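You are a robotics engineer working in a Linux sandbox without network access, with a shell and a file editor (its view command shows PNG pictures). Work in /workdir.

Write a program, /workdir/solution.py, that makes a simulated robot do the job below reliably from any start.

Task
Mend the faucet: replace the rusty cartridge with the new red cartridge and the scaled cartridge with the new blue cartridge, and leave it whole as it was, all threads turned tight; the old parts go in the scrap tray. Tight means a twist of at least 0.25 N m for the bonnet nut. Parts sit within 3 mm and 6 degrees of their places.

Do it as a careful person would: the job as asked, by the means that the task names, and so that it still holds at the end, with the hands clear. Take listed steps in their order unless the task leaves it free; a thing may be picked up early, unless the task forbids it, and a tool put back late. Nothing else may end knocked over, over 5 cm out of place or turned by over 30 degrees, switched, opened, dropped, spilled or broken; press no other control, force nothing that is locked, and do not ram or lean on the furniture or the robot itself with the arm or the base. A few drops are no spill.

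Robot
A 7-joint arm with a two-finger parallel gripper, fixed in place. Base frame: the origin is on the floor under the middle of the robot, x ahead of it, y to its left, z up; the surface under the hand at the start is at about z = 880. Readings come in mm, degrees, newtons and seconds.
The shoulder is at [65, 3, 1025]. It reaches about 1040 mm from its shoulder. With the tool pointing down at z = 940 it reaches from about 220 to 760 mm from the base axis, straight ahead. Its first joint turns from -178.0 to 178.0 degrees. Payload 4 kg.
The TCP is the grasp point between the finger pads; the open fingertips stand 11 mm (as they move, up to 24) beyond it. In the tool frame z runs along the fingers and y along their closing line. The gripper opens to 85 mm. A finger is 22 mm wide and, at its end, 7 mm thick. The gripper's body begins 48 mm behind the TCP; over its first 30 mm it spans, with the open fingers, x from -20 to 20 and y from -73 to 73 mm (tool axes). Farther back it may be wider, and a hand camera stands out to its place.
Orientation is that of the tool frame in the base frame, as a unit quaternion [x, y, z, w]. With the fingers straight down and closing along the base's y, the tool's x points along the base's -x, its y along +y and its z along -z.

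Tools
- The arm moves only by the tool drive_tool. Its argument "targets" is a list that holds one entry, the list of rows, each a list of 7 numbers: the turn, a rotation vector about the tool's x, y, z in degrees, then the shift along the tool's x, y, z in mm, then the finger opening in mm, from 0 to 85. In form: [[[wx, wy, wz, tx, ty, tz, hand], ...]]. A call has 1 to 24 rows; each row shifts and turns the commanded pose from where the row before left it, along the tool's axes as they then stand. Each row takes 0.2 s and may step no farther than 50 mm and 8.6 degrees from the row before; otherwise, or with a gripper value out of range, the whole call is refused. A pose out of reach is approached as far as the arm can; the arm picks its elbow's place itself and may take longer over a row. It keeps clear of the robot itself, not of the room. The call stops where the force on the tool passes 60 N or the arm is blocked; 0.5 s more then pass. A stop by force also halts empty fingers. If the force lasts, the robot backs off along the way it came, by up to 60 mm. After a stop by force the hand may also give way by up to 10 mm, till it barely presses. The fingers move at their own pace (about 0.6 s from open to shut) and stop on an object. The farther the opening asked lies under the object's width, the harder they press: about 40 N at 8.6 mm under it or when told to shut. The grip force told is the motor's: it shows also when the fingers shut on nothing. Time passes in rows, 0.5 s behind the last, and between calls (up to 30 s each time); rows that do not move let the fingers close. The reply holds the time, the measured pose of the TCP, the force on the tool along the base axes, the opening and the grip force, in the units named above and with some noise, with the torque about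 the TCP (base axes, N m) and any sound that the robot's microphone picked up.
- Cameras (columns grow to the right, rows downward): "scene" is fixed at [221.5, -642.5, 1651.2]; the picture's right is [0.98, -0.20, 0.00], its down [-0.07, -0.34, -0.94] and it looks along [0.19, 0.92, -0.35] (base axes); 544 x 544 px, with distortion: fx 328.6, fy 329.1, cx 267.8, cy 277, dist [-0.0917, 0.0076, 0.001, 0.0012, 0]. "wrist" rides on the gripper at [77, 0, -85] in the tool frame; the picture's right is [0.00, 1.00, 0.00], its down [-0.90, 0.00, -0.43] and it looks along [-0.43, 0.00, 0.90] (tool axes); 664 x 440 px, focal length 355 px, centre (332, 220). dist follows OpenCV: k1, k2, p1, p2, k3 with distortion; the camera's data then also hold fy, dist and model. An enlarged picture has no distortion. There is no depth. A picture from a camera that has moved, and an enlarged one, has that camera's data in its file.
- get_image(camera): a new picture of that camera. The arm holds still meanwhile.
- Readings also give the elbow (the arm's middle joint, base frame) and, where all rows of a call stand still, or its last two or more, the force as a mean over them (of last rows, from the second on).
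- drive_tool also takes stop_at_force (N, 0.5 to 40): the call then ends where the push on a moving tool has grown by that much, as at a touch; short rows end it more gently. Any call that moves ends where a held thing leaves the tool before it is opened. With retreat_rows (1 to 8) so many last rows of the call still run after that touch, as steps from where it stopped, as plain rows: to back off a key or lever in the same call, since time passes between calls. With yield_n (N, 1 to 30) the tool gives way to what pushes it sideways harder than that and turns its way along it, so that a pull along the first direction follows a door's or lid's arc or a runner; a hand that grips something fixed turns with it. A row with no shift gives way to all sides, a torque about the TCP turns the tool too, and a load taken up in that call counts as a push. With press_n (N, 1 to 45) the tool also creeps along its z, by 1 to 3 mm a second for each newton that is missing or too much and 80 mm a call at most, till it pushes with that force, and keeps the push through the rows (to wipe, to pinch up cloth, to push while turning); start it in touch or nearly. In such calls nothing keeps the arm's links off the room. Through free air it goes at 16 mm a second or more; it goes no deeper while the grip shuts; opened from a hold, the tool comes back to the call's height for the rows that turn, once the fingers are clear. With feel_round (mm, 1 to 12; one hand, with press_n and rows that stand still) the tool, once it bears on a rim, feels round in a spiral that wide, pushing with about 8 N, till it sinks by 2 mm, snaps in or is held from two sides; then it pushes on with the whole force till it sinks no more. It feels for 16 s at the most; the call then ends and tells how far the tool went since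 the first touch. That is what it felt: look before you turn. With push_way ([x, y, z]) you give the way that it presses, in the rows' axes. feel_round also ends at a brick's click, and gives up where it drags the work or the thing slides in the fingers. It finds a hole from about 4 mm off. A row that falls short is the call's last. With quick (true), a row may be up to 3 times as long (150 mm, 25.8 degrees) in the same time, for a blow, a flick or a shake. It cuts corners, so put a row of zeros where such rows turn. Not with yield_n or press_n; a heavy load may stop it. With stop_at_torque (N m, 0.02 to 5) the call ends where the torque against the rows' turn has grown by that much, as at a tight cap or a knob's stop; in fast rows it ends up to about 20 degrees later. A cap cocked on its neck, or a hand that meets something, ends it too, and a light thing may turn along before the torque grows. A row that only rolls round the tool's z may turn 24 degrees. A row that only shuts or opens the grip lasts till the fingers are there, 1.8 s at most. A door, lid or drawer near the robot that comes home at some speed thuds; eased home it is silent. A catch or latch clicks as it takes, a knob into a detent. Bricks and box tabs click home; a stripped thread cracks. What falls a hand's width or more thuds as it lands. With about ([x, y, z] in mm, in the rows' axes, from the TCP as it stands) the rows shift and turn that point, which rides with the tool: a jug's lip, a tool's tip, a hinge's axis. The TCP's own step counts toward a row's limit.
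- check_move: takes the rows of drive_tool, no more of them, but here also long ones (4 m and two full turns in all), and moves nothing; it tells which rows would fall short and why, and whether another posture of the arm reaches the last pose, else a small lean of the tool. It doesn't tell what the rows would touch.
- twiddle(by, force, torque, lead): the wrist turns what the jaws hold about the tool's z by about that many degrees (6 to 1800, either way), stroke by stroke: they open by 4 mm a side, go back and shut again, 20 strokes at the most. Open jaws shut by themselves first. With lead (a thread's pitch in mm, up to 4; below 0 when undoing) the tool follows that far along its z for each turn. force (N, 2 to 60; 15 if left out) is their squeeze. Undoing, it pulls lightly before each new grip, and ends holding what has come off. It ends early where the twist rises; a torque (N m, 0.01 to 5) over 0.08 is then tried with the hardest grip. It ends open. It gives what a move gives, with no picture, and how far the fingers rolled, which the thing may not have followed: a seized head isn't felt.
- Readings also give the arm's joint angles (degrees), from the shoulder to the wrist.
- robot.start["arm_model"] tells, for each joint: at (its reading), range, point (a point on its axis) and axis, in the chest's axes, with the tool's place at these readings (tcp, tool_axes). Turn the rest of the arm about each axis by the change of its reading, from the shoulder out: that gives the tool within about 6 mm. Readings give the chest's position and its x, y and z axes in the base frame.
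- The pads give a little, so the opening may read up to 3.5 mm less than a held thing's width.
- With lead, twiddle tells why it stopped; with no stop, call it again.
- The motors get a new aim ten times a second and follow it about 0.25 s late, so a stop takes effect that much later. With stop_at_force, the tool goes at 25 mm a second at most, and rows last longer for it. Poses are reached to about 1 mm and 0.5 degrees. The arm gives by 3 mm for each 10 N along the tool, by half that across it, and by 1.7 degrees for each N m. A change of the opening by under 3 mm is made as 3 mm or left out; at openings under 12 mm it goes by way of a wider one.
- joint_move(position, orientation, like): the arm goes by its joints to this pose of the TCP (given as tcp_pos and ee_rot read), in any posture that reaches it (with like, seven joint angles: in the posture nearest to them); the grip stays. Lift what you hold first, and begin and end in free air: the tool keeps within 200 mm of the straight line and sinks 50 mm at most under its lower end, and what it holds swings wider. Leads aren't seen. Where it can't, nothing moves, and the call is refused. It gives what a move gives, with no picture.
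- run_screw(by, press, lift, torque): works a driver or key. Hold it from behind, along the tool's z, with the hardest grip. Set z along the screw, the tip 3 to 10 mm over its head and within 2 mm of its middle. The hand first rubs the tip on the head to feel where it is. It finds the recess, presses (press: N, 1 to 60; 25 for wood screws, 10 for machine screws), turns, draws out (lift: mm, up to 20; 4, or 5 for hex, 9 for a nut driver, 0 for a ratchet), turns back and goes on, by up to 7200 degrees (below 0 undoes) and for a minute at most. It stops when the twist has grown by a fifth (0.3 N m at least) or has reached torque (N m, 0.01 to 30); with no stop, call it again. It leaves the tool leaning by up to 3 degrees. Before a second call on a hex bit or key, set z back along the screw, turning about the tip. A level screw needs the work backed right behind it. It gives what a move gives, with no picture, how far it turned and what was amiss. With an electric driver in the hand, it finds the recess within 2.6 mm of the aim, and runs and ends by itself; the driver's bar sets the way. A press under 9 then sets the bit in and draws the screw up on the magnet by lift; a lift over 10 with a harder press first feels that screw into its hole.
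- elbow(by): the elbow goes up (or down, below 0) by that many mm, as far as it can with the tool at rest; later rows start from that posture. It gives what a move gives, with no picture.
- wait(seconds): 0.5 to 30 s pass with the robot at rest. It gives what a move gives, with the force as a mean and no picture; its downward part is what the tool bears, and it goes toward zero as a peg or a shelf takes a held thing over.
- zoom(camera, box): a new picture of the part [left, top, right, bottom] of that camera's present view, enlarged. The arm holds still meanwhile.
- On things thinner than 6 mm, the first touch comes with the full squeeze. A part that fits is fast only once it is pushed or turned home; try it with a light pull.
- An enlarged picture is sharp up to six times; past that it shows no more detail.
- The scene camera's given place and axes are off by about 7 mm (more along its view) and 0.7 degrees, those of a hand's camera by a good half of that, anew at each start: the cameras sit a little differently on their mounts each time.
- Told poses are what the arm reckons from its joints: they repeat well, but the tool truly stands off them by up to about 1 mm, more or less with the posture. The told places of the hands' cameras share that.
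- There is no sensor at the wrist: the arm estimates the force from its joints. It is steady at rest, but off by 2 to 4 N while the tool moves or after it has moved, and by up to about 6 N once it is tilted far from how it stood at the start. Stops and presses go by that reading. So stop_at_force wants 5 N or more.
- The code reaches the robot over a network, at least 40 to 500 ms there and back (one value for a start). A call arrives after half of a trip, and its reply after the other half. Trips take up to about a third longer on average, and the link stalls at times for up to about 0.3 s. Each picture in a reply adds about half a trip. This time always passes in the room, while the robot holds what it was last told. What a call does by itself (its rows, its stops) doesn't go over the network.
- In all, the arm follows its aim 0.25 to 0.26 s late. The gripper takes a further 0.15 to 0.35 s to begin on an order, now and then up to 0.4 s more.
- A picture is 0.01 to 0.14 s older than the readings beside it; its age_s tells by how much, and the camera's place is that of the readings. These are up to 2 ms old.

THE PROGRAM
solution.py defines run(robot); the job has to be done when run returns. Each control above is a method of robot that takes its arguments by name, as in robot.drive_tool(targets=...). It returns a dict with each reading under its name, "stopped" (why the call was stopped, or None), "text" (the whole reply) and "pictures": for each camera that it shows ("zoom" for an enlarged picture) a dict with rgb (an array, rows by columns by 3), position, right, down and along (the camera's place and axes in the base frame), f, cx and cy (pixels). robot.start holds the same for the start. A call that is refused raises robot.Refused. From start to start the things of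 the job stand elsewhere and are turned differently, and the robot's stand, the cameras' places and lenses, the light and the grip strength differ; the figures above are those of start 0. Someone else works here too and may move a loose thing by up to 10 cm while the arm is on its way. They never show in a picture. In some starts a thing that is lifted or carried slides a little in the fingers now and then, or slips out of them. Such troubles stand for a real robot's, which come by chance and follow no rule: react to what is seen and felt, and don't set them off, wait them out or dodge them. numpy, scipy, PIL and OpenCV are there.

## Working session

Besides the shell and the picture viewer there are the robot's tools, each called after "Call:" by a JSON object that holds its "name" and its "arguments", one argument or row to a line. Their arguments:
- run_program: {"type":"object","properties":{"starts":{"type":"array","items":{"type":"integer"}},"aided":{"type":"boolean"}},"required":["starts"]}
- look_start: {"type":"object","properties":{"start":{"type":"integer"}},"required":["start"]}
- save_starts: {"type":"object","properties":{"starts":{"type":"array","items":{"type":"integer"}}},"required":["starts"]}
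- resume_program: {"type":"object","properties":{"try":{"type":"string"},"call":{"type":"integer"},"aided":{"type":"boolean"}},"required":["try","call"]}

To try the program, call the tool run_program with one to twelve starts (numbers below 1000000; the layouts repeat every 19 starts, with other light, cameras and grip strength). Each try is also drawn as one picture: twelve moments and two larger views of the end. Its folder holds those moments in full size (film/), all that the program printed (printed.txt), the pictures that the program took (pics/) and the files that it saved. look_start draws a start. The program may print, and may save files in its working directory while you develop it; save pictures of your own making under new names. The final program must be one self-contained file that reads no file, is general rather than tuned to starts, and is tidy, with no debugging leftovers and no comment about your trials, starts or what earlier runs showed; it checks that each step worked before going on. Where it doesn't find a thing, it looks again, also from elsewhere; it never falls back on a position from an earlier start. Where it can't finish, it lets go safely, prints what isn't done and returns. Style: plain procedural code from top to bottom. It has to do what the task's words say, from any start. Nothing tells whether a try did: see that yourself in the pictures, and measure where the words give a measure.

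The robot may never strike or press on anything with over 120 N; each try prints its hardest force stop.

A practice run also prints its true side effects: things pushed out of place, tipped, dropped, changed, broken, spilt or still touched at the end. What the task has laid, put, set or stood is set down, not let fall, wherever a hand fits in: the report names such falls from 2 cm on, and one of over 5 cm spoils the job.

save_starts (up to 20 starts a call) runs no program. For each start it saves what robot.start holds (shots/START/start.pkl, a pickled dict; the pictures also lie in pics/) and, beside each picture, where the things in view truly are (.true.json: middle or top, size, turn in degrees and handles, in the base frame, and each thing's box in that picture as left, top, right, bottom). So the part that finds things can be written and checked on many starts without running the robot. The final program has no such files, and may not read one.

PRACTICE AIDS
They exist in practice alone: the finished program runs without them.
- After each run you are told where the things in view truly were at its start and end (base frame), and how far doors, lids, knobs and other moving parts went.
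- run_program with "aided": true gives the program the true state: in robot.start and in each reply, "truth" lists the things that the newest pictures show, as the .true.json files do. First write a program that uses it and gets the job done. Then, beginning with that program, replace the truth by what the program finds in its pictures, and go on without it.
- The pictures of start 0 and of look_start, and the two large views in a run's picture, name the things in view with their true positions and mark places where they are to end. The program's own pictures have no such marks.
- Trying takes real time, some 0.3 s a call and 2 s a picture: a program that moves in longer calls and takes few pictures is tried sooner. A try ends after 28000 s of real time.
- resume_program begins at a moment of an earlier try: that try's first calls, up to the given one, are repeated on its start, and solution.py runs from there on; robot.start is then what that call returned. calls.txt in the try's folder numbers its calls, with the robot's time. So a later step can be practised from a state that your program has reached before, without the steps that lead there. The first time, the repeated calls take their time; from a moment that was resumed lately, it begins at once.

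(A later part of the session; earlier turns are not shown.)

```bash
cd /workdir && cat src/h_carry.py src/i_screw.py src/z_run.py
```

```text
# ---------------------------------------------------------------- picking up and putting down

def points_of(part):
    return part_points(part['shape'], part['foot'], part['axes'])


def clear_height(place, without=None):
    """The height at which a fingertip or a foot passes over this place."""
    if place in S['valves']:
        return 14 + max(part['foot'][2] + part['shape']['top'] for part in parts_at(place) if part is not without)
    if place == 'astray':
        under = [side for side, valve in S['valves'].items() if apart(valve['seat']['foot'], without['foot']) < 45]
        return max([40 + points_of(without)[:, 2].min()] + [clear_height(side) for side in under])
    return S['bench'] + 14 + (TRAY_HEIGHT if place == 'tray' else 0)


def effort(p, R):
    return abs(last_joint(p, R) - last_joint(S['p'], S['R']))


def hazard(blocks, points, poses):
    """A cost for the hand in these poses, for coming near things or near a failed try; without end if it cannot be there."""
    p, R = poses[0]
    if not all(reachable(*pose) for pose in poses) or p[2] + (points[points[:, 2] < -20] @ R[2]).min() < S['bench'] + 3:
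        return np.inf
    spare = room(blocks, points, poses, 2)
    misses = sum(np.linalg.norm(p - q) < 25 and R[:, 2] @ Q[:, 2] > 0.95 and abs(R[:, 1] @ Q[:, 1]) > 0.9 for q, Q in S['misses'])
    return 150 * max(11 - spare, 0) + 200 * cluttered(points, p, R) + 1500 * misses if spare > 2 else np.inf


def best_placing(part, grasp, place, goals, limit=np.inf):
    """The best way, under this cost, to set down a part that is held by this grasp: cost, hand pose and spot."""
    blocks = obstacles([part] + (parts_at(place) if place in S['valves'] else []))
    offset, axes = grasp['hold']
    stand, upright = offset + axes @ grasp['stance'][0], axes @ grasp['stance'][1]
    points, best = hand_points(grasp['open']), (limit, None, None, None)
    for cost, spot, spin in goals:
        if cost >= best[0]:
            break
        R = turn(spin * UP) @ upright.T
        p = spot - R @ stand
        cost += 0.4 * effort(p, R)
        if cost < best[0]:
            cost += hazard(blocks, points, [(p, R), (p + (clear_height(place, part) - spot[2]) * UP, R)])
            best = min(best, (cost, p, R, spot), key=by_first)
    return best


def approaches(part):
    """Tool axes for gripping a part, each with the direction that is to end upward: its own z, or else another."""
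    axes = part['axes']
    axis, twists = axes[:, 2], range(0, 360, 15)
    if abs(axis[2]) < 0.7:
        frames = [hand_axes(bearing(axis) + twist) for twist in twists]
    else:
        frames = [axes @ turn([0 if axis[2] > 0 else 180, 0, 0]) @ hand_axes(twist) for twist in twists]
    for frame in frames:
        ups = [axis]
        if abs(axis[2]) < 0.7:
            ups.append(unit(UP - axis * axis[2]))
        elif axis[2] < 0:
            ups = [-axis]
            if part['shape'] is not HANDLE or abs(frame[:, 1] @ axes[:, 0]) > 0.99:
                ups += [frame[:, 0], -frame[:, 0]]
        for pitch in range(-60, 61, 12):
            R = frame @ turn([0, pitch, 0])
            yield from ((R, up) for up in ups if min(-R[2, 2], -R[:, 2] @ up) > 0.48 and abs(R[:, 1] @ up) < 0.25)


def grip_point(points, p, R, up, width, shallow):
    """Move the TCP from p till the fingertips stay over the part's underside. Without a width, find it. Tells both."""
    if width is None:
        local = (points[points[:, 2] > points[:, 2].min() + shallow - 1] - p) @ R
        span = local[np.abs(local[:, 0]) < 18, 1]
        p, width = p + (span.min() + span.max()) / 2 * R[:, 1], np.ptp(span)
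    tips = np.array([(x, y, fingertip(width) - 0.5) for x in (-11, 11) for y in (-width / 2, width / 2)]) @ R.T
    for way, gap in ((UP, 1 + shallow), (up, 1)):
        p = p + way * max((points @ way).min() + gap - ((p + tips) @ way).min(), 0)
    return p, width


def grasps(part, lay):
    """Ways to grip a part and then to lay it down, or else to stand it up, each with a cost."""
    shape, foot, axes = part['shape'], part['foot'], part['axes']
    points, tilted = points_of(part), abs(axes[2, 2]) < 0.7
    for R, up in approaches(part):
        along_axis, along_lever = abs(R[:, 1] @ axes[:, 2]), abs(R[:, 1] @ axes[:, 0]) * (shape is HANDLE)
        across = max(along_axis, along_lever) < 0.3
        skewed = not across and max(along_axis, along_lever) < 0.97
        if lay != (up @ axes[:, 2] < 0.5) or (skewed and not lay):
            continue
        stance = (np.zeros(3), np.eye(3))
        if lay:
            spot = points.mean(0) + ((points - points.mean(0)) @ up).min() * up
            level = axes[:, 2] if abs(up @ axes[:, 2]) < 0.5 else axes[:, 1]
            stance = ((spot - foot) @ axes, axes.T @ np.column_stack([level, np.cross(up, level), up]))
        leans = np.degrees(np.arccos(np.clip([-R[2, 2], -R[:, 2] @ up], -1, 1)))
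        cost = 15 * leans.sum() + 20 * np.ptp(leans) + 2000 * abs(R[2, 1]) + 1500 * skewed
        cost += 1150 * (along_axis + along_lever) if across else 1000
        cost += 2000 * (1 + part['tries']) * (lay and up[2] > 0.9 and not tilted)
        for (index, (height, width)), shallow in product(enumerate(shape['grips']), (0, 10)):
            p = foot + (20 if along_lever > 0.7 and tilted else height) * axes[:, 2]
            p, width = grip_point(points, p, R, up, width if across else None, shallow)
            grasp = {'p': p, 'R': R, 'hold': ((foot - p) @ R, R.T @ axes), 'stance': stance, 'width': width,
                     'plain': across and not (index or shallow or lay), 'skewed': skewed, 'lay': lay}
            more = 600 * index + 150 * shallow + effort(p, R)
            if shape is HANDLE and part['place'] in S['valves']:
                more += 12 * max(apart(p - HAND_LENGTH * R[:, 2], SHOULDER) - STRONG_REACH, 0)
            for slack in (17, 8):
                yield cost + more + 60 * (17 - slack), dict(grasp, open=min(width + slack, 85))


def best_grasp(part, place, goals, limit):
    """The plainest grasp, under this cost, that has room both here and at the goal, or None."""
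    blocks, best = obstacles(beside(part)), (limit, None)
    top = max(points_of(part)[:, 2].max() + 14, clear_height(part['place'], part))
    for cost, grasp in sorted(grasps(part, place == 'aside'), key=by_first):
        p, R = grasp['p'], grasp['R']
        if cost + goals[0][0] >= best[0] or not (grasp['plain'] or {place, part['place']}.isdisjoint(S['valves'])):
            continue
        grasp['above'] = above = at_height(p, top + TIP + 3)
        cost += hazard(blocks, hand_points(grasp['open']), [(p, R), ((p + above) / 2, R), (above, R)])
        if cost < best[0]:
            cost += 100 * np.clip(10 - room(blocks, hand_points(grasp['width']), [(p + 80 * UP, R)]), 0, 15)
            more, there, _, _ = best_placing(part, grasp, place, goals, best[0] - cost)
            if there is not None:
                best = (cost + more, grasp)
    return best[1]


def draw_off(part):
    """Free the held part from its valve by a light pull, else by short brisk ones. Tells whether it came."""
    p, R = S['p'], S['R']
    if feel_to(p + 8 * UP, R, force=10):
        return True
    for step in () if part['shape'] is NUT else (6, 9, 17):
        move(p + 16 * UP, R, step)
        if S['p'][2] - p[2] > 12 and S['force'][2] > -12:
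            return True
        move(p, R, step=4)
    return False


def pick_up(part, grasp):
    """Take a part by this grasp and lift it clear."""
    source, p, R, above = part['place'], grasp['p'], grasp['R'], grasp['above']
    S['grip'] = grasp['open']
    S['misses'].append((p, R))
    travel(above, R)
    if source != 'astray':
        found = sight(part, 6)
        if not found or (source in S['valves'] and apart(found[0], part['foot']) > 2.5):
            raise Trouble(f"the {part['name']} has moved")
        if source not in S['valves']:
            p, above = p + found[0] - part['foot'], above + found[0] - part['foot']
            part['foot'], part['axes'] = found
    settle(above, R)
    if not feel_to(p, R):
        move(above, R)
        raise Trouble(f"the fingers met something on their way round the {part['name']}")
    settle(p, R)
    if (4 if grasp['skewed'] else grasp['width'] - 4) < set_grip(0) < grasp['width'] + 4:
        offset = (part['foot'] - S['p']) @ S['R']
        grasp.update(width=S['width'], hold=(np.array([offset[0], grasp['hold'][0][1], offset[2]]), S['R'].T @ part['axes']))
        clear = S['p'] + (clear_height(source, part) - points_of(part)[:, 2].min()) * UP
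        S['held'] = part
        part.update(place='hand', grasp=grasp)
        if source in ('bench', 'tray') or draw_off(part):
            S['misses'].pop()
            return move(clear, R, step=5)
        S['held'], part['place'] = None, source
    set_grip(grasp['open'])
    move(above, R)
    if part['shape'] is NUT and source in S['valves']:
        turn_nut(source, 360)
    raise Trouble(f"the {part['name']} did not come along")


def has_slid(part):
    """See whether the held part has slid between the fingers; if so, take note of how it sits now."""
    shape, (offset, axes) = part['shape'], part['grasp']['hold']
    view = look_closely(S['p'] + S['R'] @ (offset + shape['top'] / 2 * axes[:, 2]), 72 if shape is HANDLE else 42)
    p, R = S['p'], S['R']
    foot, axes = p + R @ offset, R @ axes
    shifts, turns = R.T[[0, 2]], [R[:, 1], axes[:, 2]] if shape is HANDLE else [R[:, 1]]
    near = fit_finely([view], shape, foot, axes, shifts, turns)
    pivots = [turn(pitch * R[:, 1]) for pitch in range(-24, 25, 6)]
    far = max((fit_shift(view, shape, p + Q @ (foot - p) + sag * R[:, 2], Q @ axes, 14, R[:, [0, 2, 1]])
               for Q in pivots for sag in (0, 16)), key=by_first)
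    far = fit_finely([view], shape, *far[1:], shifts, turns)
    share, new_foot, new_axes = far if far[0] > near[0] + 0.08 else near
    slid = share > 0.4 and (np.linalg.norm(new_foot - foot) > 3 or angle_between(axes, new_axes) > 3.5)
    if slid:
        part['grasp']['hold'] = ((new_foot - p) @ R, R.T @ new_axes)
    return slid


def hover(part, place, goals):
    """Carry the held part to just over the best of the goals: the hand's pose for setting it down, and the spot."""
    _, p, R, spot = best_placing(part, part['grasp'], place, goals)
    if spot is None:
        raise Trouble(f"the hand has no room to put the {part['name']} down")
    above = p + (clear_height(place) - spot[2]) * UP
    S['misses'].append((p, R))
    travel(above, R)
    S['misses'].pop()
    settle(above, R)
    return p, R, spot


def put_down(part, place, goals):
    """Carry the held part to one of the goals, lower it by touch and let go."""
    shape, grasp, on_valve = part['shape'], part['grasp'], place in S['valves']
    p, R, spot = hover(part, place, goals)
    if not grasp['lay'] and (has_slid(part) or abs(S['width'] - grasp['width']) > 5):
        if on_valve:
            raise Trouble(f"the {part['name']} has slid in the fingers")
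        p, R, spot = hover(part, place, sorted([(5 * apart(goal[1], spot), *goal[1:]) for goal in goals], key=by_first))
    if place == 'tray' and tray_has_moved(look()):
        raise Trouble('the scrap tray has moved')
    above, down = S['p'], [float(x) for x in -R[2]]
    feel_to(p - 5 * UP, R)
    if on_valve and S['p'][2] - p[2] > 4.5:
        drive([[0] * 6] * 2, press_n=12, feel_round=3, push_way=down)
    short = S['p'][2] - p[2] > (4.5 if on_valve else 8)
    if short and (on_valve or place == 'tray'):
        move(above, R, step=5)
        S['misses'].append((p, R))
        raise Trouble(f"the {part['name']} met something on its way down")
    if on_valve and shape is not NUT:
        drive([[0] * 6] * 10, press_n=15, push_way=down)
        move(S['p'] + 0.3 * UP * max(S['force'][2] - 3, 0))
    part.update(foot=p + R @ grasp['hold'][0], axes=R @ grasp['hold'][1])
    S['held'], part['place'] = None, 'astray' if short or grasp['lay'] else place
    set_grip(grasp['open'])
    move(at_height(S['p'], max(clear_height(place), points_of(part)[:, 2].max() + 14) + TIP + 3))


def goals_at(part, place):
    if place in ('bench', 'aside'):
        return bench_goals(part, place == 'aside')
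    if place == 'tray':
        find_tray()
        return tray_goals(part)
    check_valve(place)
    if part['shape'] is CARTRIDGE:
        find_ports(part)
    return valve_goals(part, place)


def stages(part, place):
    """Where a part may go next on its way to a place, the best first, each with the most that a grasp may cost."""
    if part['place'] == 'astray':
        part['tries'] += 1
        return [('bench', 3000 + 2000 * part['tries']), ('aside', np.inf)]
    part['tries'] = 0
    direct = part['place'] == 'bench' if place in S['valves'] else place == 'tray'
    return [(place, np.inf)] * direct + [('bench', np.inf)]


def carry(part, place):
    """Take a part one stage nearer to its place: straight there, else by way of the bench. Tells where it went."""
    if S['held']:
        goal = 'aside' if part['grasp']['lay'] else 'bench' if place in S['valves'] else place
        put_down(part, goal, goals_at(part, goal))
        return goal
    for goal, limit in stages(part, place):
        goals = goals_at(part, goal)
        grasp = best_grasp(part, goal, goals, limit)
        if grasp:
            pick_up(part, grasp)
            put_down(part, goal, goals)
            return goal
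    if place == 'tray' and within_tray(middle_of(part)):
        part['place'] = place
        return place
    raise Trouble(f"the hand has no room to take the {part['name']}")


def bring(part, place):
    """Take a part to the bench, the tray or a valve, and see that it is there."""
    went = None if place in S['valves'] else place
    for _ in range(12):
        try:
            if not S['held']:
                locate(part)
                if part['place'] == place and (went == place or place == 'bench'):
                    return
            went = None
            went = carry(part, place)
        except Trouble as trouble:
            print(f'Trying again: {trouble}.')
    raise Trouble(f"the {part['name']} could not be brought to its place")


# ---------------------------------------------------------------- turning the nuts

def free_sweep(side):
    """The first and last yaw of the widest roll that the open hand can make round this valve's nut."""
    p = at_height(S['valves'][side]['seat']['foot'], S['bench'] + NUT['seated'] + NUT_GRIP)
    blocks, points = obstacles(parts_at(side)), hand_points(NUT_OPENING)
    sweeps = [[]]
    for yaw in azimuth(p) + np.arange(5 - ROLL_RANGE, ROLL_RANGE, 5):
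        if room(blocks, points, [(p, hand_axes(yaw))]) > 9:
            sweeps[-1].append(yaw)
        else:
            sweeps.append([])
    widest = max(sweeps, key=len)
    if len(widest) < 10:
        raise Trouble(f'the hand has no room to turn the {side} bonnet nut')
    return widest[0], widest[-1]


def turn_nut(side, angle):
    """Turn a nut stroke by stroke: undo it by this angle, or (below 0) do it up till it is tight. Tells if it is."""
    nut, way = S['valves'][side]['nut'], np.sign(angle)
    first, last = free_sweep(side)[::int(way)]
    seated = S['bench'] + NUT['seated']
    S['grip'] = NUT_OPENING
    if apart(S['p'], nut['foot']) > 3:
        travel(at_height(nut['foot'], clear_height(side) + TIP), hand_axes(first))
    move(at_height(nut['foot'], S['p'][2]), hand_axes(first))
    if not feel_to(nut['foot'] + NUT_GRIP * UP):
        move(at_height(S['p'], clear_height(side) + TIP))
        raise Trouble(f"the fingers met something on their way round the {nut['name']}")
    turned, stops = 0.0, 0
    while turned < abs(angle) - 5 and stops < 2:
        settle(nut['foot'] + NUT_GRIP * UP, hand_axes(first))
        if abs(set_grip(0) - NUT_WIDTH) > 4:
            break
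        if way > 0:
            stroke, stopped = roll(min(last - first, angle - turned), 14, THREAD_PITCH)
        else:
            drive([[0, 0, 0, 0, 0, 1.0]])
            stroke, stopped = roll(last - first, 10 if turned + first - last < 750 else 3.4, THREAD_PITCH,
                                   stop_at_torque=TIGHT_TORQUE * (1 if turned < 1400 else 0.7))
        turned += stroke
        stops = (stops + 1 if stroke < 25 else 1) if stopped else 0
        height = nut['foot'][2] + way * stroke / 360 * THREAD_PITCH
        nut['foot'] = at_height(nut['foot'], np.clip(height, seated, seated + THREAD_LENGTH))
        set_grip(NUT_OPENING)
        if turned < abs(angle) - 5 and stops < 2:
            roll(-way * max(stroke, 1), 22)
    move(at_height(S['p'], clear_height(side) + TIP))
    if stops == 2:
        nut['foot'] = at_height(nut['foot'], seated)
    return stops == 2 and turned > 600


# ---------------------------------------------------------------- the job

def fit_nut(side):
    """Put the nut on and turn it tight; if it does not run true, take it off and begin anew."""
    nut = S['valves'][side]['nut']
    for _ in range(3):
        bring(nut, side)
        if turn_nut(side, -2000):
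            return check_valve(side)
        print(f"Trying again: the {nut['name']} did not come tight.")
        turn_nut(side, 360)
    raise Trouble(f"the {nut['name']} does not come tight")


def press_cap(side):
    """Press a handle down with the fingertips. Tells whether it snapped in, or sits as low as it did at first."""
    for force in (25, 45, 45, 45):
        met = touch_cap(side)
        home = met and force > 25 and S['p'][2] < S['touches'][side] + 0.55
        if met and not home:
            home = 'snap' in drive([[0] * 6] * 12, press_n=force)['text'].partition('heard')[2]
        move(cap_of(side) + (TIP + 30) * UP, step=8)
        if home or not met:
            break
    set_grip(85)
    return home


def fit_handle(side):
    """Put the handle on and press it home, with its lever as it was."""
    handle = S['valves'][side]['handle']
    for _ in range(3):
        bring(handle, side)
        home = press_cap(side)
        check_valve(side)
        if home and abs(wrap(bearing(handle['axes'][:, 0]) - valve_goals(handle, side)[0][2])) < 4:
            return
        print(f"Trying again: the {handle['name']} does not sit as it should.")
    raise Trouble(f"the {handle['name']} does not go home")


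def mend(side):
    valve = S['valves'][side]
    bring(valve['handle'], 'bench')
    check_valve(side)
    turn_nut(side, 1100)
    bring(valve['nut'], 'bench')
    bring(valve['old'], 'tray')
    bring(valve['new'], side)
    fit_nut(side)
    fit_handle(side)


def let_go():
    """Lower whatever is still in the hand till it rests on something, open, and rise clear."""
    if S['held']:
        S['held'] = None
        feel_to(at_height(S['p'], S['bench'] + TIP))
        set_grip(min(S['width'] + 12, 85))
    move(at_height(S['p'], min(max(S['p'][2] + 60, S['bench'] + 200), ceiling(S['p'], S['R']))))


def list_undone():
    if not S['valves']:
        print('Neither cartridge is replaced.')
    for side, valve in S['valves'].items():
        for key, place in (('old', 'tray'), ('new', side), ('nut', side), ('handle', side)):
            if valve[key]['place'] != place:
                print(f"The {valve[key]['name']} is not in its place.")


def run(robot):
    S.update(robot=robot, mount=np.zeros(6), bench=880.0, grip=85, held=None, tray=None, valves={},
             misses=[], clutter=(np.zeros(3), np.zeros((2, 2), np.float32)))
    note(robot.start)
    lens = view_of(robot.start['pictures']['wrist'])
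    S.update(lens=lens, eye=(lens['p'] - S['p']) @ S['R'], eye_axes=S['R'].T @ lens['R'], eye_offset=np.zeros(3))
    try:
        measure_faucet()
        survey()
        find_tray()
        for valve in S['valves'].values():
            find_cartridge(valve['new'])
        map_clutter()
        for side in S['valves']:
            mend(side)
        find_tray()
        for valve in S['valves'].values():
            bring(valve['old'], 'tray')
        print('Both cartridges are replaced, the faucet is whole again and the old parts are in the scrap tray.')
    except (Trouble, robot.Refused) as trouble:
        print(f'Not finished: {trouble}.')
        list_undone()
    let_go()
```

```bash
cd /workdir && cat dev/trace.py dev/y3.py dev/y4.py dev/lg.sh dev/rl.sh; ls runs | tail -30
```

```text
# ======== development tracing
import builtins as _b, pickle as _pk, time as _tm, re as _re, traceback as _tb
np.set_printoptions(precision=2,suppress=True,linewidth=220)
_D={'n':0,'truth':None,'clock':0,'depth':0,'meta':{},'snap':{}}
def log(*a):
    with open('log.txt','a') as f: _b.print('%4d %5.0f '%(_D['n'],_D['clock'])+'  '*_D['depth'],*a,file=f)
def print(*a):
    log('PRINT',*a); _b.print(_D['n'],*a)
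class _Proxy:
    def __init__(s,r): s._r=r; s.start=r.start; s.Refused=r.Refused
    def __getattr__(s,name):
        def call(**k):
            if 'lens' in S: _D['snap'][_D['n']]=_pk.dumps({k:(dict(v,rgb=None,edges=None) if k=='lens' else v) for k,v in S.items() if k not in('robot','survey','clutter')})
            _D['n']+=1
            r=getattr(s._r,name)(**k)
            if r.get('truth') is not None and r.get('pictures'): _D['truth']=r['truth']
            if 'clock' in r: _D['clock']=r['clock']
            _D['last']=r
            heard=_re.findall(r'heard.*',r['text'])
            if name in('zoom','get_image'):
                h=S.get('held')
                _D['meta'][_D['n']]=dict(eye=S['eye'],eye_axes=S['eye_axes'],eye_offset=S['eye_offset'],p=S['p'],R=S['R'],width=S['width'],mount=S['mount'],bench=S['bench'],truth=r.get('truth'),held=h and dict(h),parts=[dict(q) for q in S.get('parts',[])])
            elif r['stopped'] or heard or 'short' in r['text'] or k.get('press_n'):
                log('>',name,{a:b for a,b in k.items() if a not in('targets','push_way')},'stop:',(r['stopped'] or '')[:70],heard,np.array(r['tcp_pos']),'F',np.array(r['force']),'Tz',r['wrist_torque'][2],'w',r['grip_width'], r['text'][:150].replace('\n',' | ') if 'short' in r['text'] or k.get('feel_round') else '')
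            return r
        return call
def _truth(part):
    T=_D['truth'] or []
    n=part['name']; key='bonnet nut' if 'nut' in n else n.replace('handle','lever handle')
    c=[t for t in T if t['name']==key and 'centre' in t]
    if not c: return None
    ref=S['p'] if part['place']=='hand' or part['foot'] is None else part['foot']
    return min(c,key=lambda t:np.linalg.norm(np.array(t['centre'])-ref))
def _ts(t): return '-' if t is None else 'T%s yaw%s tilt%s z%s'%(t['centre'],t['yaw'],t['tilt'],t['foot_top_z'])
def _fmt(x):
    if isinstance(x,dict): return x.get('name','{}')
    if isinstance(x,(list,tuple)): return '[%d]'%len(x) if len(x)>4 else '('+' '.join(_fmt(y) for y in x)+')'
    if isinstance(x,np.ndarray): return str(x) if x.ndim==1 else ('ax%.1f/%.1f'%(bearing(x[:,0]),np.degrees(np.arccos(min(1,abs(x[2,2]))))) if x.shape==(3,3) else 'arr')
    if isinstance(x,float): return '%.2f'%x
    return str(x)
def _trace(name,enter=False,extra=None):
    if name not in globals(): return
    f=globals()[name]
    def g(*a,**k):
        if enter: log(name,*map(_fmt,a)); _D['depth']+=1
        t=_tm.process_time()
        try: r=f(*a,**k)
        except Exception as e:
            if enter: _D['depth']-=1
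            log('!!',name,repr(e)); raise
        if enter: _D['depth']-=1
        if not enter or r is not None or extra: log(name,*([] if enter else map(_fmt,a)),'->',_fmt(r),extra(a,r) if extra else '',('cpu%.1f'%(_tm.process_time()-t) if _tm.process_time()-t>1.5 and not enter else ''))
        return r
    globals()[name]=g
for _n in ('bring','pick_up','put_down','turn_nut','check_valve','find_cartridge','bench_goals','measure_faucet','survey','find_tray','refind_faucet','draw_off','press_cap','search'): _trace(_n,True)
for _n in ('follow_valve','fit_nearby','fit_tray','free_sweep','roll'): _trace(_n)
_trace('fit_mount',extra=lambda a,r:'eye %s off %s mount %s bench %.2f %s %s'%(S['eye'],S['eye_offset'],S['mount'],S['bench'],cap_of('hot'),cap_of('cold')))
_trace('changed_spots',extra=lambda a,r:' '.join('%.2f%s'%(h,p.round()) for h,p in r))
_trace('collar_colour')
_trace('fit_anyhow',extra=lambda a,r:'mid %s z %s x %s'%(r[1]+a[1]['top']/2*r[2][:,2],r[2][:,2],r[2][:,0]))
_trace('identify',extra=lambda a,r:a[0]['place']+' '+_ts(_truth(a[0])))
_trace('best_grasp',extra=lambda a,r:r and 'p %s z %s yaw %.0f w %.1f/%.0f lay %s'%(r['p'],r['R'][:,2],yaw_and_lean(r['R'])[0],r['width'],r['open'],r['lay']))
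_trace('sight',extra=lambda a,r:_ts(_truth(a[0])))
_trace('find_ports',extra=lambda a,r:'spin %.1f %s'%(bearing(a[0]['axes'][:,0]),_ts(_truth(a[0]))))
_trace('has_slid',extra=lambda a,r:'hold %s pitch %.1f | p %s %s %s'%(a[0]['grasp']['hold'][0],np.degrees(np.arcsin(a[0]['grasp']['hold'][1][0,2])),S['p'],_fmt(S['R']),_ts(_truth(a[0]))))
_trace('feel_to',extra=lambda a,r:'at %s F %s'%(S['p'],S['force']))
_trace('travel',extra=lambda a,r:'err %.1f j %s drift %.0f'%(np.linalg.norm(S['p']-a[0]),S['joints'].round(),wrap(S['joints'][6]-last_joint(S['p'],S['R']))))
_ff=fit_finely
def fit_finely(view,shape,foot,axes,shifts,turns=(),slacks=(0.6,0.3)):
    r=_ff(view,shape,foot,axes,shifts,turns,slacks)
    if len(view)>1: log('  multi %.2f'%r[0],r[1],r[2][:,2],r[2][:,0]) if r[0]>0.3 else 0
    if S.get('held') and shape is S['held']['shape'] and len(turns): log('  inhand %.2f'%r[0],(r[1]-S['p'])@S['R']-S['held']['grasp']['hold'][0],'%.1f'%angle_between(r[2],S['R']@S['held']['grasp']['hold'][1]))
    return r
_run=run
def run(robot):
    try: _run(_Proxy(robot))
    except Exception: log(_tb.format_exc()); _b.print('CRASH',_tb.format_exc()[-300:])
    finally:
        log('END cpu %.0f'%_tm.process_time())
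        _pk.dump(_D['meta'],open('meta.pkl','wb')); _pk.dump(_D['snap'],open('snap.pkl','wb')); _pk.dump([{k:x for k,x in v.items() if k!='edges'} for v in S.get('survey',[])],open('survey.pkl','wb')); _pk.dump(S.get('clutter'),open('clutter.pkl','wb'))
def restore(robot,run,n):
    S.update(_pk.loads(_pk.load(open(f'/workdir/runs/{run}/snap.pkl','rb'))[n])); S['robot']=robot; _D['n']=n
    S['survey']=_pk.load(open(f'/workdir/runs/{run}/survey.pkl','rb'))
    S['clutter']=_pk.load(open(f'/workdir/runs/{run}/clutter.pkl','rb'))
    S.setdefault('elbow',SHOULDER+400*UP)
    S['lens']['rgb']=np.zeros((440,664,3),np.uint8); S['lens'].pop('edges',0)
    for q in S['parts']: q['shape']={26:NUT if 'rests' in q['shape'] or 'grip' in q['shape'] else SEAT,69:CARTRIDGE,28.5:HANDLE}[q['shape']['top']]


_rng=[None]; _plan={'at':None}; _done=set()
_bring=bring
def bring(part,place):
    _plan['want']=_rng[0].random()<0.45 and not(place=='tray' and part['place']=='tray')
    _plan['left']=_rng[0].uniform(5,90)
    return _bring(part,place)
_follow=follow
def follow(poses,**o):
    if S['held'] and _plan.get('want') and not o:
        part=S['held']; rows,p,R,k=[],S['p'],S['R'],None
        for goal in poses:
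            for q,Q in poses_between(p,R,*goal,step=45.0):
                _plan['left']-=np.linalg.norm(q-p)
                if k is None and _plan['left']<0: k=len(rows)
                rows.append([*map(float,Rotation.from_matrix(R.T@Q).as_rotvec(degrees=True)),*map(float,R.T@(q-p)),0.0]); p,R=q,Q
        if k is not None:
            _plan['want']=False; k=min(k,20); rows=(rows+[[0.0]*7]*3)[:k+3]
            rows=[r[:6]+[float(S['width']+12)*(i>=k)] for i,r in enumerate(rows)]
            note(S['robot'].drive_tool(targets=[rows])); log('DROPPED',part['name'],S['p'],k)
            S['grip']=S['width']; rest(3); p=S['p']; S['held']=None; part.update(place='lost',foot=p)
            raise Trouble('dropped '+part['name'])
    return _follow(poses,**o)
_mend=mend
def mend(side):
    if side==_plan['side']:
        _mend(side); log('SIDE DONE'); raise Trouble('side done')
_r3=_run
def _run(robot):
    _rng[0]=np.random.default_rng(int(abs(robot.start['tcp_pos'][0]*10+robot.start['joint angles'][0]*1000))+SEED)
    _plan['side']=['hot','cold'][int(_rng[0].integers(2))]
    _r3(robot)
_id=identify
_cnt=[0]
def identify(part,spot):
    _cnt[0]+=1
    if _cnt[0]>35: raise RuntimeError('dev limit')
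    return _id(part,spot)
def list_undone(): pass
SEED=2

def _run(robot):
    p=np.array(robot.start['tcp_pos'])
    for run_,n,key in RESUMES:
        T=_pk.loads(_pk.load(open(f'/workdir/runs/{run_}/snap.pkl','rb'))[n])
        if np.linalg.norm(T['p']-p)<5: break
    restore(robot,run_,n); note(robot.start)
    for q in S['parts']: q.setdefault('tries',0)
    try:
        side,k,place=key
        bring(S['valves'][side][k],place); print('DONE')
    except Trouble as t: print('FAILED',t)
RESUMES=[('037_start26',635,('cold','new','cold')),('037_start24',765,('cold','handle','cold'))]
#!/bin/bash
# compact log
grep -vE "^.{11} *(travel|fit_nearby|parking_goals|free_sweep|check_valve|put_down|pick_up)|force on the tool changed" /workdir/runs/$1/log.txt | sed -E 's/ +/ /g; s/drive_tool//; s/ax0.0\/0.0//g; s/cartridge/cart/g; s/bonnet //g' | cut -c1-${2:-200}
#!/bin/bash
# recovery log
bash /workdir/dev/lg.sh $1 ${2:-215} | sed -n "/${3:-DROPPED}/,\$p" | grep -vE "multi|inhand|collar_colour|feel_to.*True|draw_off|^ [0-9]+ [0-9]+ (bring|search) |follow_valve|fit_tray" | sed -E 's/\(\{\} \{\} \{\}\) \{\} \[[^]]*\] \[[^]]*\]//; s/ bench \[[0-9]+\]//; s/np.//g'
034_start0
034_start11
034_start13
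034_start16
034_start17
034_start18
034_start9
035_start1
035_start18
035_start2
035_start3
036_start18
036_start4
036_start5
036_start6
036_start7
037_start11
037_start18
037_start20
037_start21
037_start22
037_start23
037_start24
037_start25
037_start26
037_start27
037_start29
037_start33
038_start26
039_start24
```

```bash
cd /workdir && grep -nE "travel|slipped|PRINT|best_grasp|!!" runs/039_start24/log.txt | sed -E 's/ +/ /g' | cut -c1-220 | head -70; cat runs/039_start24/printed.txt | tail -30 | cut -c1-200
```

```text
3: 768 1145 travel [ 647.57 301.43 1094.96] ax30.2/14.9 -> None err 1.1 j [ 32. 40. 13. 42. -10. 84. 7.] drift 4 
4: 771 1149 travel [ 646.05 86.6 1095.47] ax15.3/15.2 -> None err 1.6 j [ 19. 28. 19. 63. -10. 75. 13.] drift 7 
5: 774 1152 travel [ 512.46 94.14 1094.26] ax15.1/0.3 -> None err 1.6 j [23. 21. 18. 72. -6. 88. 9.] drift 6 
6: 777 1155 travel [ 331.43 94.05 1095.31] ax15.1/0.2 -> None err 0.5 j [ 31. -4. 11. 101. 1. 83. -5.] drift -1 
7: 779 1157 travel [ 323.59 332.63 1095.56] ax45.3/0.2 -> None err 0.7 j [51. 16. -0. 79. 0. 86. -6.] drift 0 
8: 782 1161 travel [ 507.8 327.05 1095.1 ] ax30.2/0.5 -> None err 1.6 j [38. 35. 4. 48. -2. 97. -5.] drift 2 
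10: 784 1164 travel [ 618.66 83.3 1016.31] ax15.0/0.0 -> None err 0.8 j [13. 37. 10. 59. -6. 84. 10.] drift 4 
11: 786 1168 travel [ 534.47 105.7 1016.31] ax135.0/0.0 -> None err 0.8 j [ 0. 27. -20. 79. 9. 76. 115.] drift -7 
12: 790 1176 travel [ 557.17 21.6 1016.31] ax-105.0/0.0 -> None err 0.6 j [ 24. 29. 35. 77. -17. 78. -93.] drift 14 
19: 793 1190 travel [ 514.94 151.65 1105.38] ax90.0/0.0 -> None err 0.7 j [ 8. 24. -18. 66. 8. 91. 66.] drift -6 
21: 794 1190 best_grasp cold handle bench [5917] 5000 -> None None 
23: 794 1190 travel [ 514.94 151.65 1105.38] ax90.0/0.0 -> None err 0.6 j [ 8. 24. -18. 66. 8. 91. 66.] drift -6 
25: 795 1190 best_grasp cold handle aside [1440] inf -> {} p [568.02 66.49 904.22] z [ 0.03 -0.02 -1. ] yaw -8 w 28.3/45 lay True 
27: 797 1197 travel [568.02 66.49 950.05] ax-8.4/2.2 -> None err 0.8 j [ 11. 30. 5. 84. -1. 64. -15.] drift 2 
34: 808 1212 travel [522.56 85. 917.62] ax-0.3/0.1 -> None err 0.6 j [ 12. 29. 2. 93. -1. 58. -10.] drift 1 
38: 816 1221 travel [ 572.34 85.37 1012.56] ax0.0/0.0 -> None err 0.8 j [10. 30. 2. 72. -2. 78. -8.] drift 1 
39: 818 1226 travel [ 496.82 128.8 1012.56] ax120.0/0.0 -> None err 0.4 j [ 0. 24. -24. 85. 10. 74. 95.] drift -9 
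40: 823 1235 travel [ 496.97 41.68 1012.56] ax-120.0/0.0 -> None err 0.7 j [ 22. 20. 24. 89. -9. 73. -116.] drift 8 
47: 827 1250 travel [ 409.2 131.68 1092.68] ax119.4/15.0 -> None err 1.4 j [ 16. -2. -6. 102. 3. 65. 97.] drift 1 
49: 828 1250 best_grasp cold handle bench [5458] 7000 -> None None 
51: 829 1252 travel [ 409.2 131.68 1092.68] ax119.4/15.0 -> None err 0.9 j [ 16. -2. -7. 101. 3. 66. 97.] drift 1 
53: 830 1252 best_grasp cold handle aside [1392] inf -> {} p [543.9 80.39 901.32] z [ 0.02 0.74 -0.67] yaw 92 w 72.6/85 lay True 
55: 832 1257 travel [543.9 80.39 950.93] ax93.8/48.2 -> None err 0.8 j [-14. 38. 5. 92. -50. 76. 135.] drift 2 
62: 843 1275 travel [487.02 78.93 912.75] ax-15.3/41.8 -> None err 0.8 j [ 12. 55. 23. 61. -24. 109. -6.] drift 11 
66: 854 1288 travel [ 537.27 88.92 1012.76] ax-15.0/0.0 -> None err 0.8 j [ 30. 27. 30. 81. -13. 76. -14.] drift 12 
67: 857 1292 travel [ 470.08 170.88 1046.68] ax105.0/0.0 -> None err 1.0 j [25. 19. 4. 83. -1. 78. 84.] drift 1 
68: 861 1300 travel [ 453.16 66.22 1012.76] ax-135.0/0.0 -> None err 0.4 j [ 47. 18. 51. 97. -15. 72. -128.] drift 16 
80: 865 1316 travel [ 488.01 151.62 1105.38] ax90.0/0.0 -> None err 0.6 j [15. 19. -6. 72. 2. 88. 69.] drift -2 
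82: 866 1316 best_grasp cold handle bench [6054] 9000 -> None None 
84: 866 1316 travel [ 488.01 151.62 1105.38] ax90.0/0.0 -> None err 0.9 j [15. 19. -6. 72. 2. 88. 69.] drift -2 
86: 867 1316 best_grasp cold handle aside [1536] inf -> {} p [485.83 96.18 908.66] z [ 0. 0. -1.] yaw 74 w 28.2/45 lay True 
88: 869 1321 travel [485.83 96.18 949.91] ax73.6/0.0 -> None err 0.7 j [13. 23. -0. 96. 0. 61. 61.] drift 0 
95: 880 1337 travel [490.32 80.27 927.18] ax135.1/0.5 -> None err 0.9 j [ 1. 25. -13. 98. 7. 58. 118.] drift -6 
97: 889 1347 travel [ 454.88 115.88 1017.89] ax135.0/0.0 -> None err 0.8 j [ 6. 16. -14. 93. 5. 71. 114.] drift -4 
98: 892 1355 travel [ 477.58 31.77 1017.89] ax-105.0/0.0 -> None err 0.6 j [ 27. 18. 31. 93. -10. 72. -99.] drift 10 
99: 894 1359 travel [ 539.07 93.48 1017.89] ax15.0/0.0 -> None err 0.4 j [13. 26. 4. 78. -2. 76. 6.] drift 2 
113: 897 1369 travel [ 488.33 151.62 1105.38] ax90.0/0.0 -> None err 1.0 j [ 11. 20. -13. 71. 4. 89. 67.] drift -4 
115: 898 1369 best_grasp cold handle bench [5854] 11000 -> {} p [501.84 60.29 898.91] z [ 0.53 0.52 -0.67] yaw 45 w 72.4/85 lay False 
117: 900 1373 travel [501.84 60.29 950.11] ax44.8/48.0 -> None err 0.6 j [-30. 19. -12. 130. -81. 39. 134.] drift -1 
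124: 907 1387 travel [503.23 57. 913.83] ax24.0/40.5 -> None err 0.3 j [ 22. 57. 25. 56. -6. 109. 24.] drift 12 
131: 914 1396 travel [478.79 72.22 987.57] ax15.0/0.0 -> None err 0.5 j [ 29. 20. 27. 95. -10. 67. 15.] drift 10 
135: 917 1400 travel [ 360.32 207.03 1025.73] ax45.0/0.0 -> None err 0.9 j [ 45. 9. 13. 101. -2. 70. 13.] drift 3 
139: 918 1400 best_grasp cold handle cold ((0 [378.47 225.06 994.85] 180.08)) inf -> {} p [491.02 75.17 906.54] z [-0.1 0.39 -0.91] yaw -75 w 28.3/45 lay False 
141: 920 1405 travel [491.02 75.17 949.35] ax-75.2/24.0 -> None err 0.2 j [ 20. 32. 40. 94. -41. 80. -42.] drift 16 
148: 931 1420 !! travel Trouble('the cold handle slipped out of the fingers')
149: 931 1420 !! put_down Trouble('the cold handle slipped out of the fingers')
150: 931 1420 PRINT Trying again: the cold handle slipped out of the fingers.
152: 933 1425 travel [ 647.57 301.43 1094.96] ax30.2/14.9 -> None err 0.4 j [26. 40. -2. 42. 2. 84. 2.] drift -0 
153: 935 1427 travel [ 646.05 86.6 1095.47] ax15.3/15.2 -> None err 0.3 j [ 9. 28. 1. 62. -0. 74. 7.] drift 1 
154: 937 1430 travel [ 512.46 94.14 1094.26] ax15.1/0.3 -> None err 0.9 j [12. 21. 0. 72. -0. 88. 3.] drift 0 
155: 940 1433 travel [ 331.43 94.05 1095.31] ax15.1/0.2 -> None err 0.4 j [ 15. -3. -4. 100. -0. 83. -4.] drift 0 
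156: 943 1436 travel [ 323.59 332.63 1095.56] ax45.3/0.2 -> None err 0.6 j [ 37. 17. -21. 79. 6. 85. -12.] drift -5 
157: 945 1439 travel [ 507.8 327.05 1095.1 ] ax30.2/0.5 -> None err 0.7 j [ 30. 36. -14. 48. 9. 97. -10.] drift -4 
159: 947 1442 travel [ 508.7 122.27 1016.31] ax-15.0/0.0 -> None err 0.8 j [ 13. 23. -4. 83. 1. 74. -31.] drift -1 
160: 949 1446 travel [ 430.45 175.51 1016.42] ax90.6/15.0 -> None err 0.6 j [ 5. 7. -24. 107. 7. 52. 58.] drift -4 
161: 952 1453 travel [ 424.6 99.57 1016.31] ax-135.0/0.0 -> None err 0.9 j [ 20. 12. 6. 99. -1. 69. -149.] drift 2 
176: 954 1465 travel [ 514.05 133.67 1105.38] ax45.0/0.0 -> None err 1.0 j [ 3. 24. -22. 67. 8. 91. 22.] drift -7 
178: 955 1465 best_grasp cold handle bench [5010] 5000 -> None None 
180: 955 1465 travel [ 514.05 133.67 1105.38] ax45.0/0.0 -> None err 0.9 j [ 3. 24. -22. 67. 8. 91. 22.] drift -7 
182: 956 1465 best_grasp cold handle aside [1224] inf -> {} p [481.51 134.9 896.75] z [ 0. 0. -1.] yaw -101 w 72.4/85 lay True 
184: 958 1472 travel [481.51 134.9 950.59] ax-100.8/0.0 -> None err 0.9 j [ 22. 24. 6. 95. -3. 62. -115.] drift 3 
191: 969 1491 travel [475.91 105.24 909.32] ax60.2/1.2 -> None err 0.4 j [ -5. 27. -26. 102. 14. 53. 33.] drift -14 
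195: 977 1501 travel [ 522.85 143.05 1012.59] ax60.0/0.0 -> None err 0.7 j [11. 26. -9. 79. 4. 75. 39.] drift -3 
196: 979 1505 travel [ 449.17 112.38 1012.59] ax165.0/0.0 -> None err 0.8 j [ -8. 18. -32. 94. 10. 70. 138.] drift -10 
197: 982 1512 travel [ 523. 55.94 1012.59] ax-60.0/0.0 -> None err 0.8 j [ 16. 24. 14. 84. -6. 74. -61.] drift 5 
211: 984 1524 travel [ 490.03 151.62 1105.38] ax90.0/0.0 -> None err 0.9 j [ 8. 20. -18. 71. 6. 89. 66.] drift -5 
213: 985 1524 best_grasp cold handle bench [6007] 7000 -> {} p [475.91 105.51 894.96] z [ 0.38 0.64 -0.67] yaw 59 w 71.6/85 lay False 
215: 987 1528 travel [475.91 105.51 949.43] ax59.3/48.0 -> None err 0.5 j [-33. 21. -20. 127. -70. 42. 133.] drift -3 
222:1001 1556 travel [490.88 75.06 915.2 ] ax166.4/41.3 -> None err 0.7 j [ 34. 16. 7. 137. 107. 24. 38.] drift -1 
226:1008 1562 travel [488.7 85.81 915.37] ax165.0/44.7 -> None err 0.5 j [ 38. 19. 6. 138. 107. 31. 32.] drift -1 
931 Trying again: the cold handle slipped out of the fingers.
1034 Trying again: the cold handle slipped out of the fingers.
1132 Trying again: the hand was held up on its way.
1162 Trying again: the hand was held up on its way.
1162 FAILED the cold handle could not be brought to its place
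```

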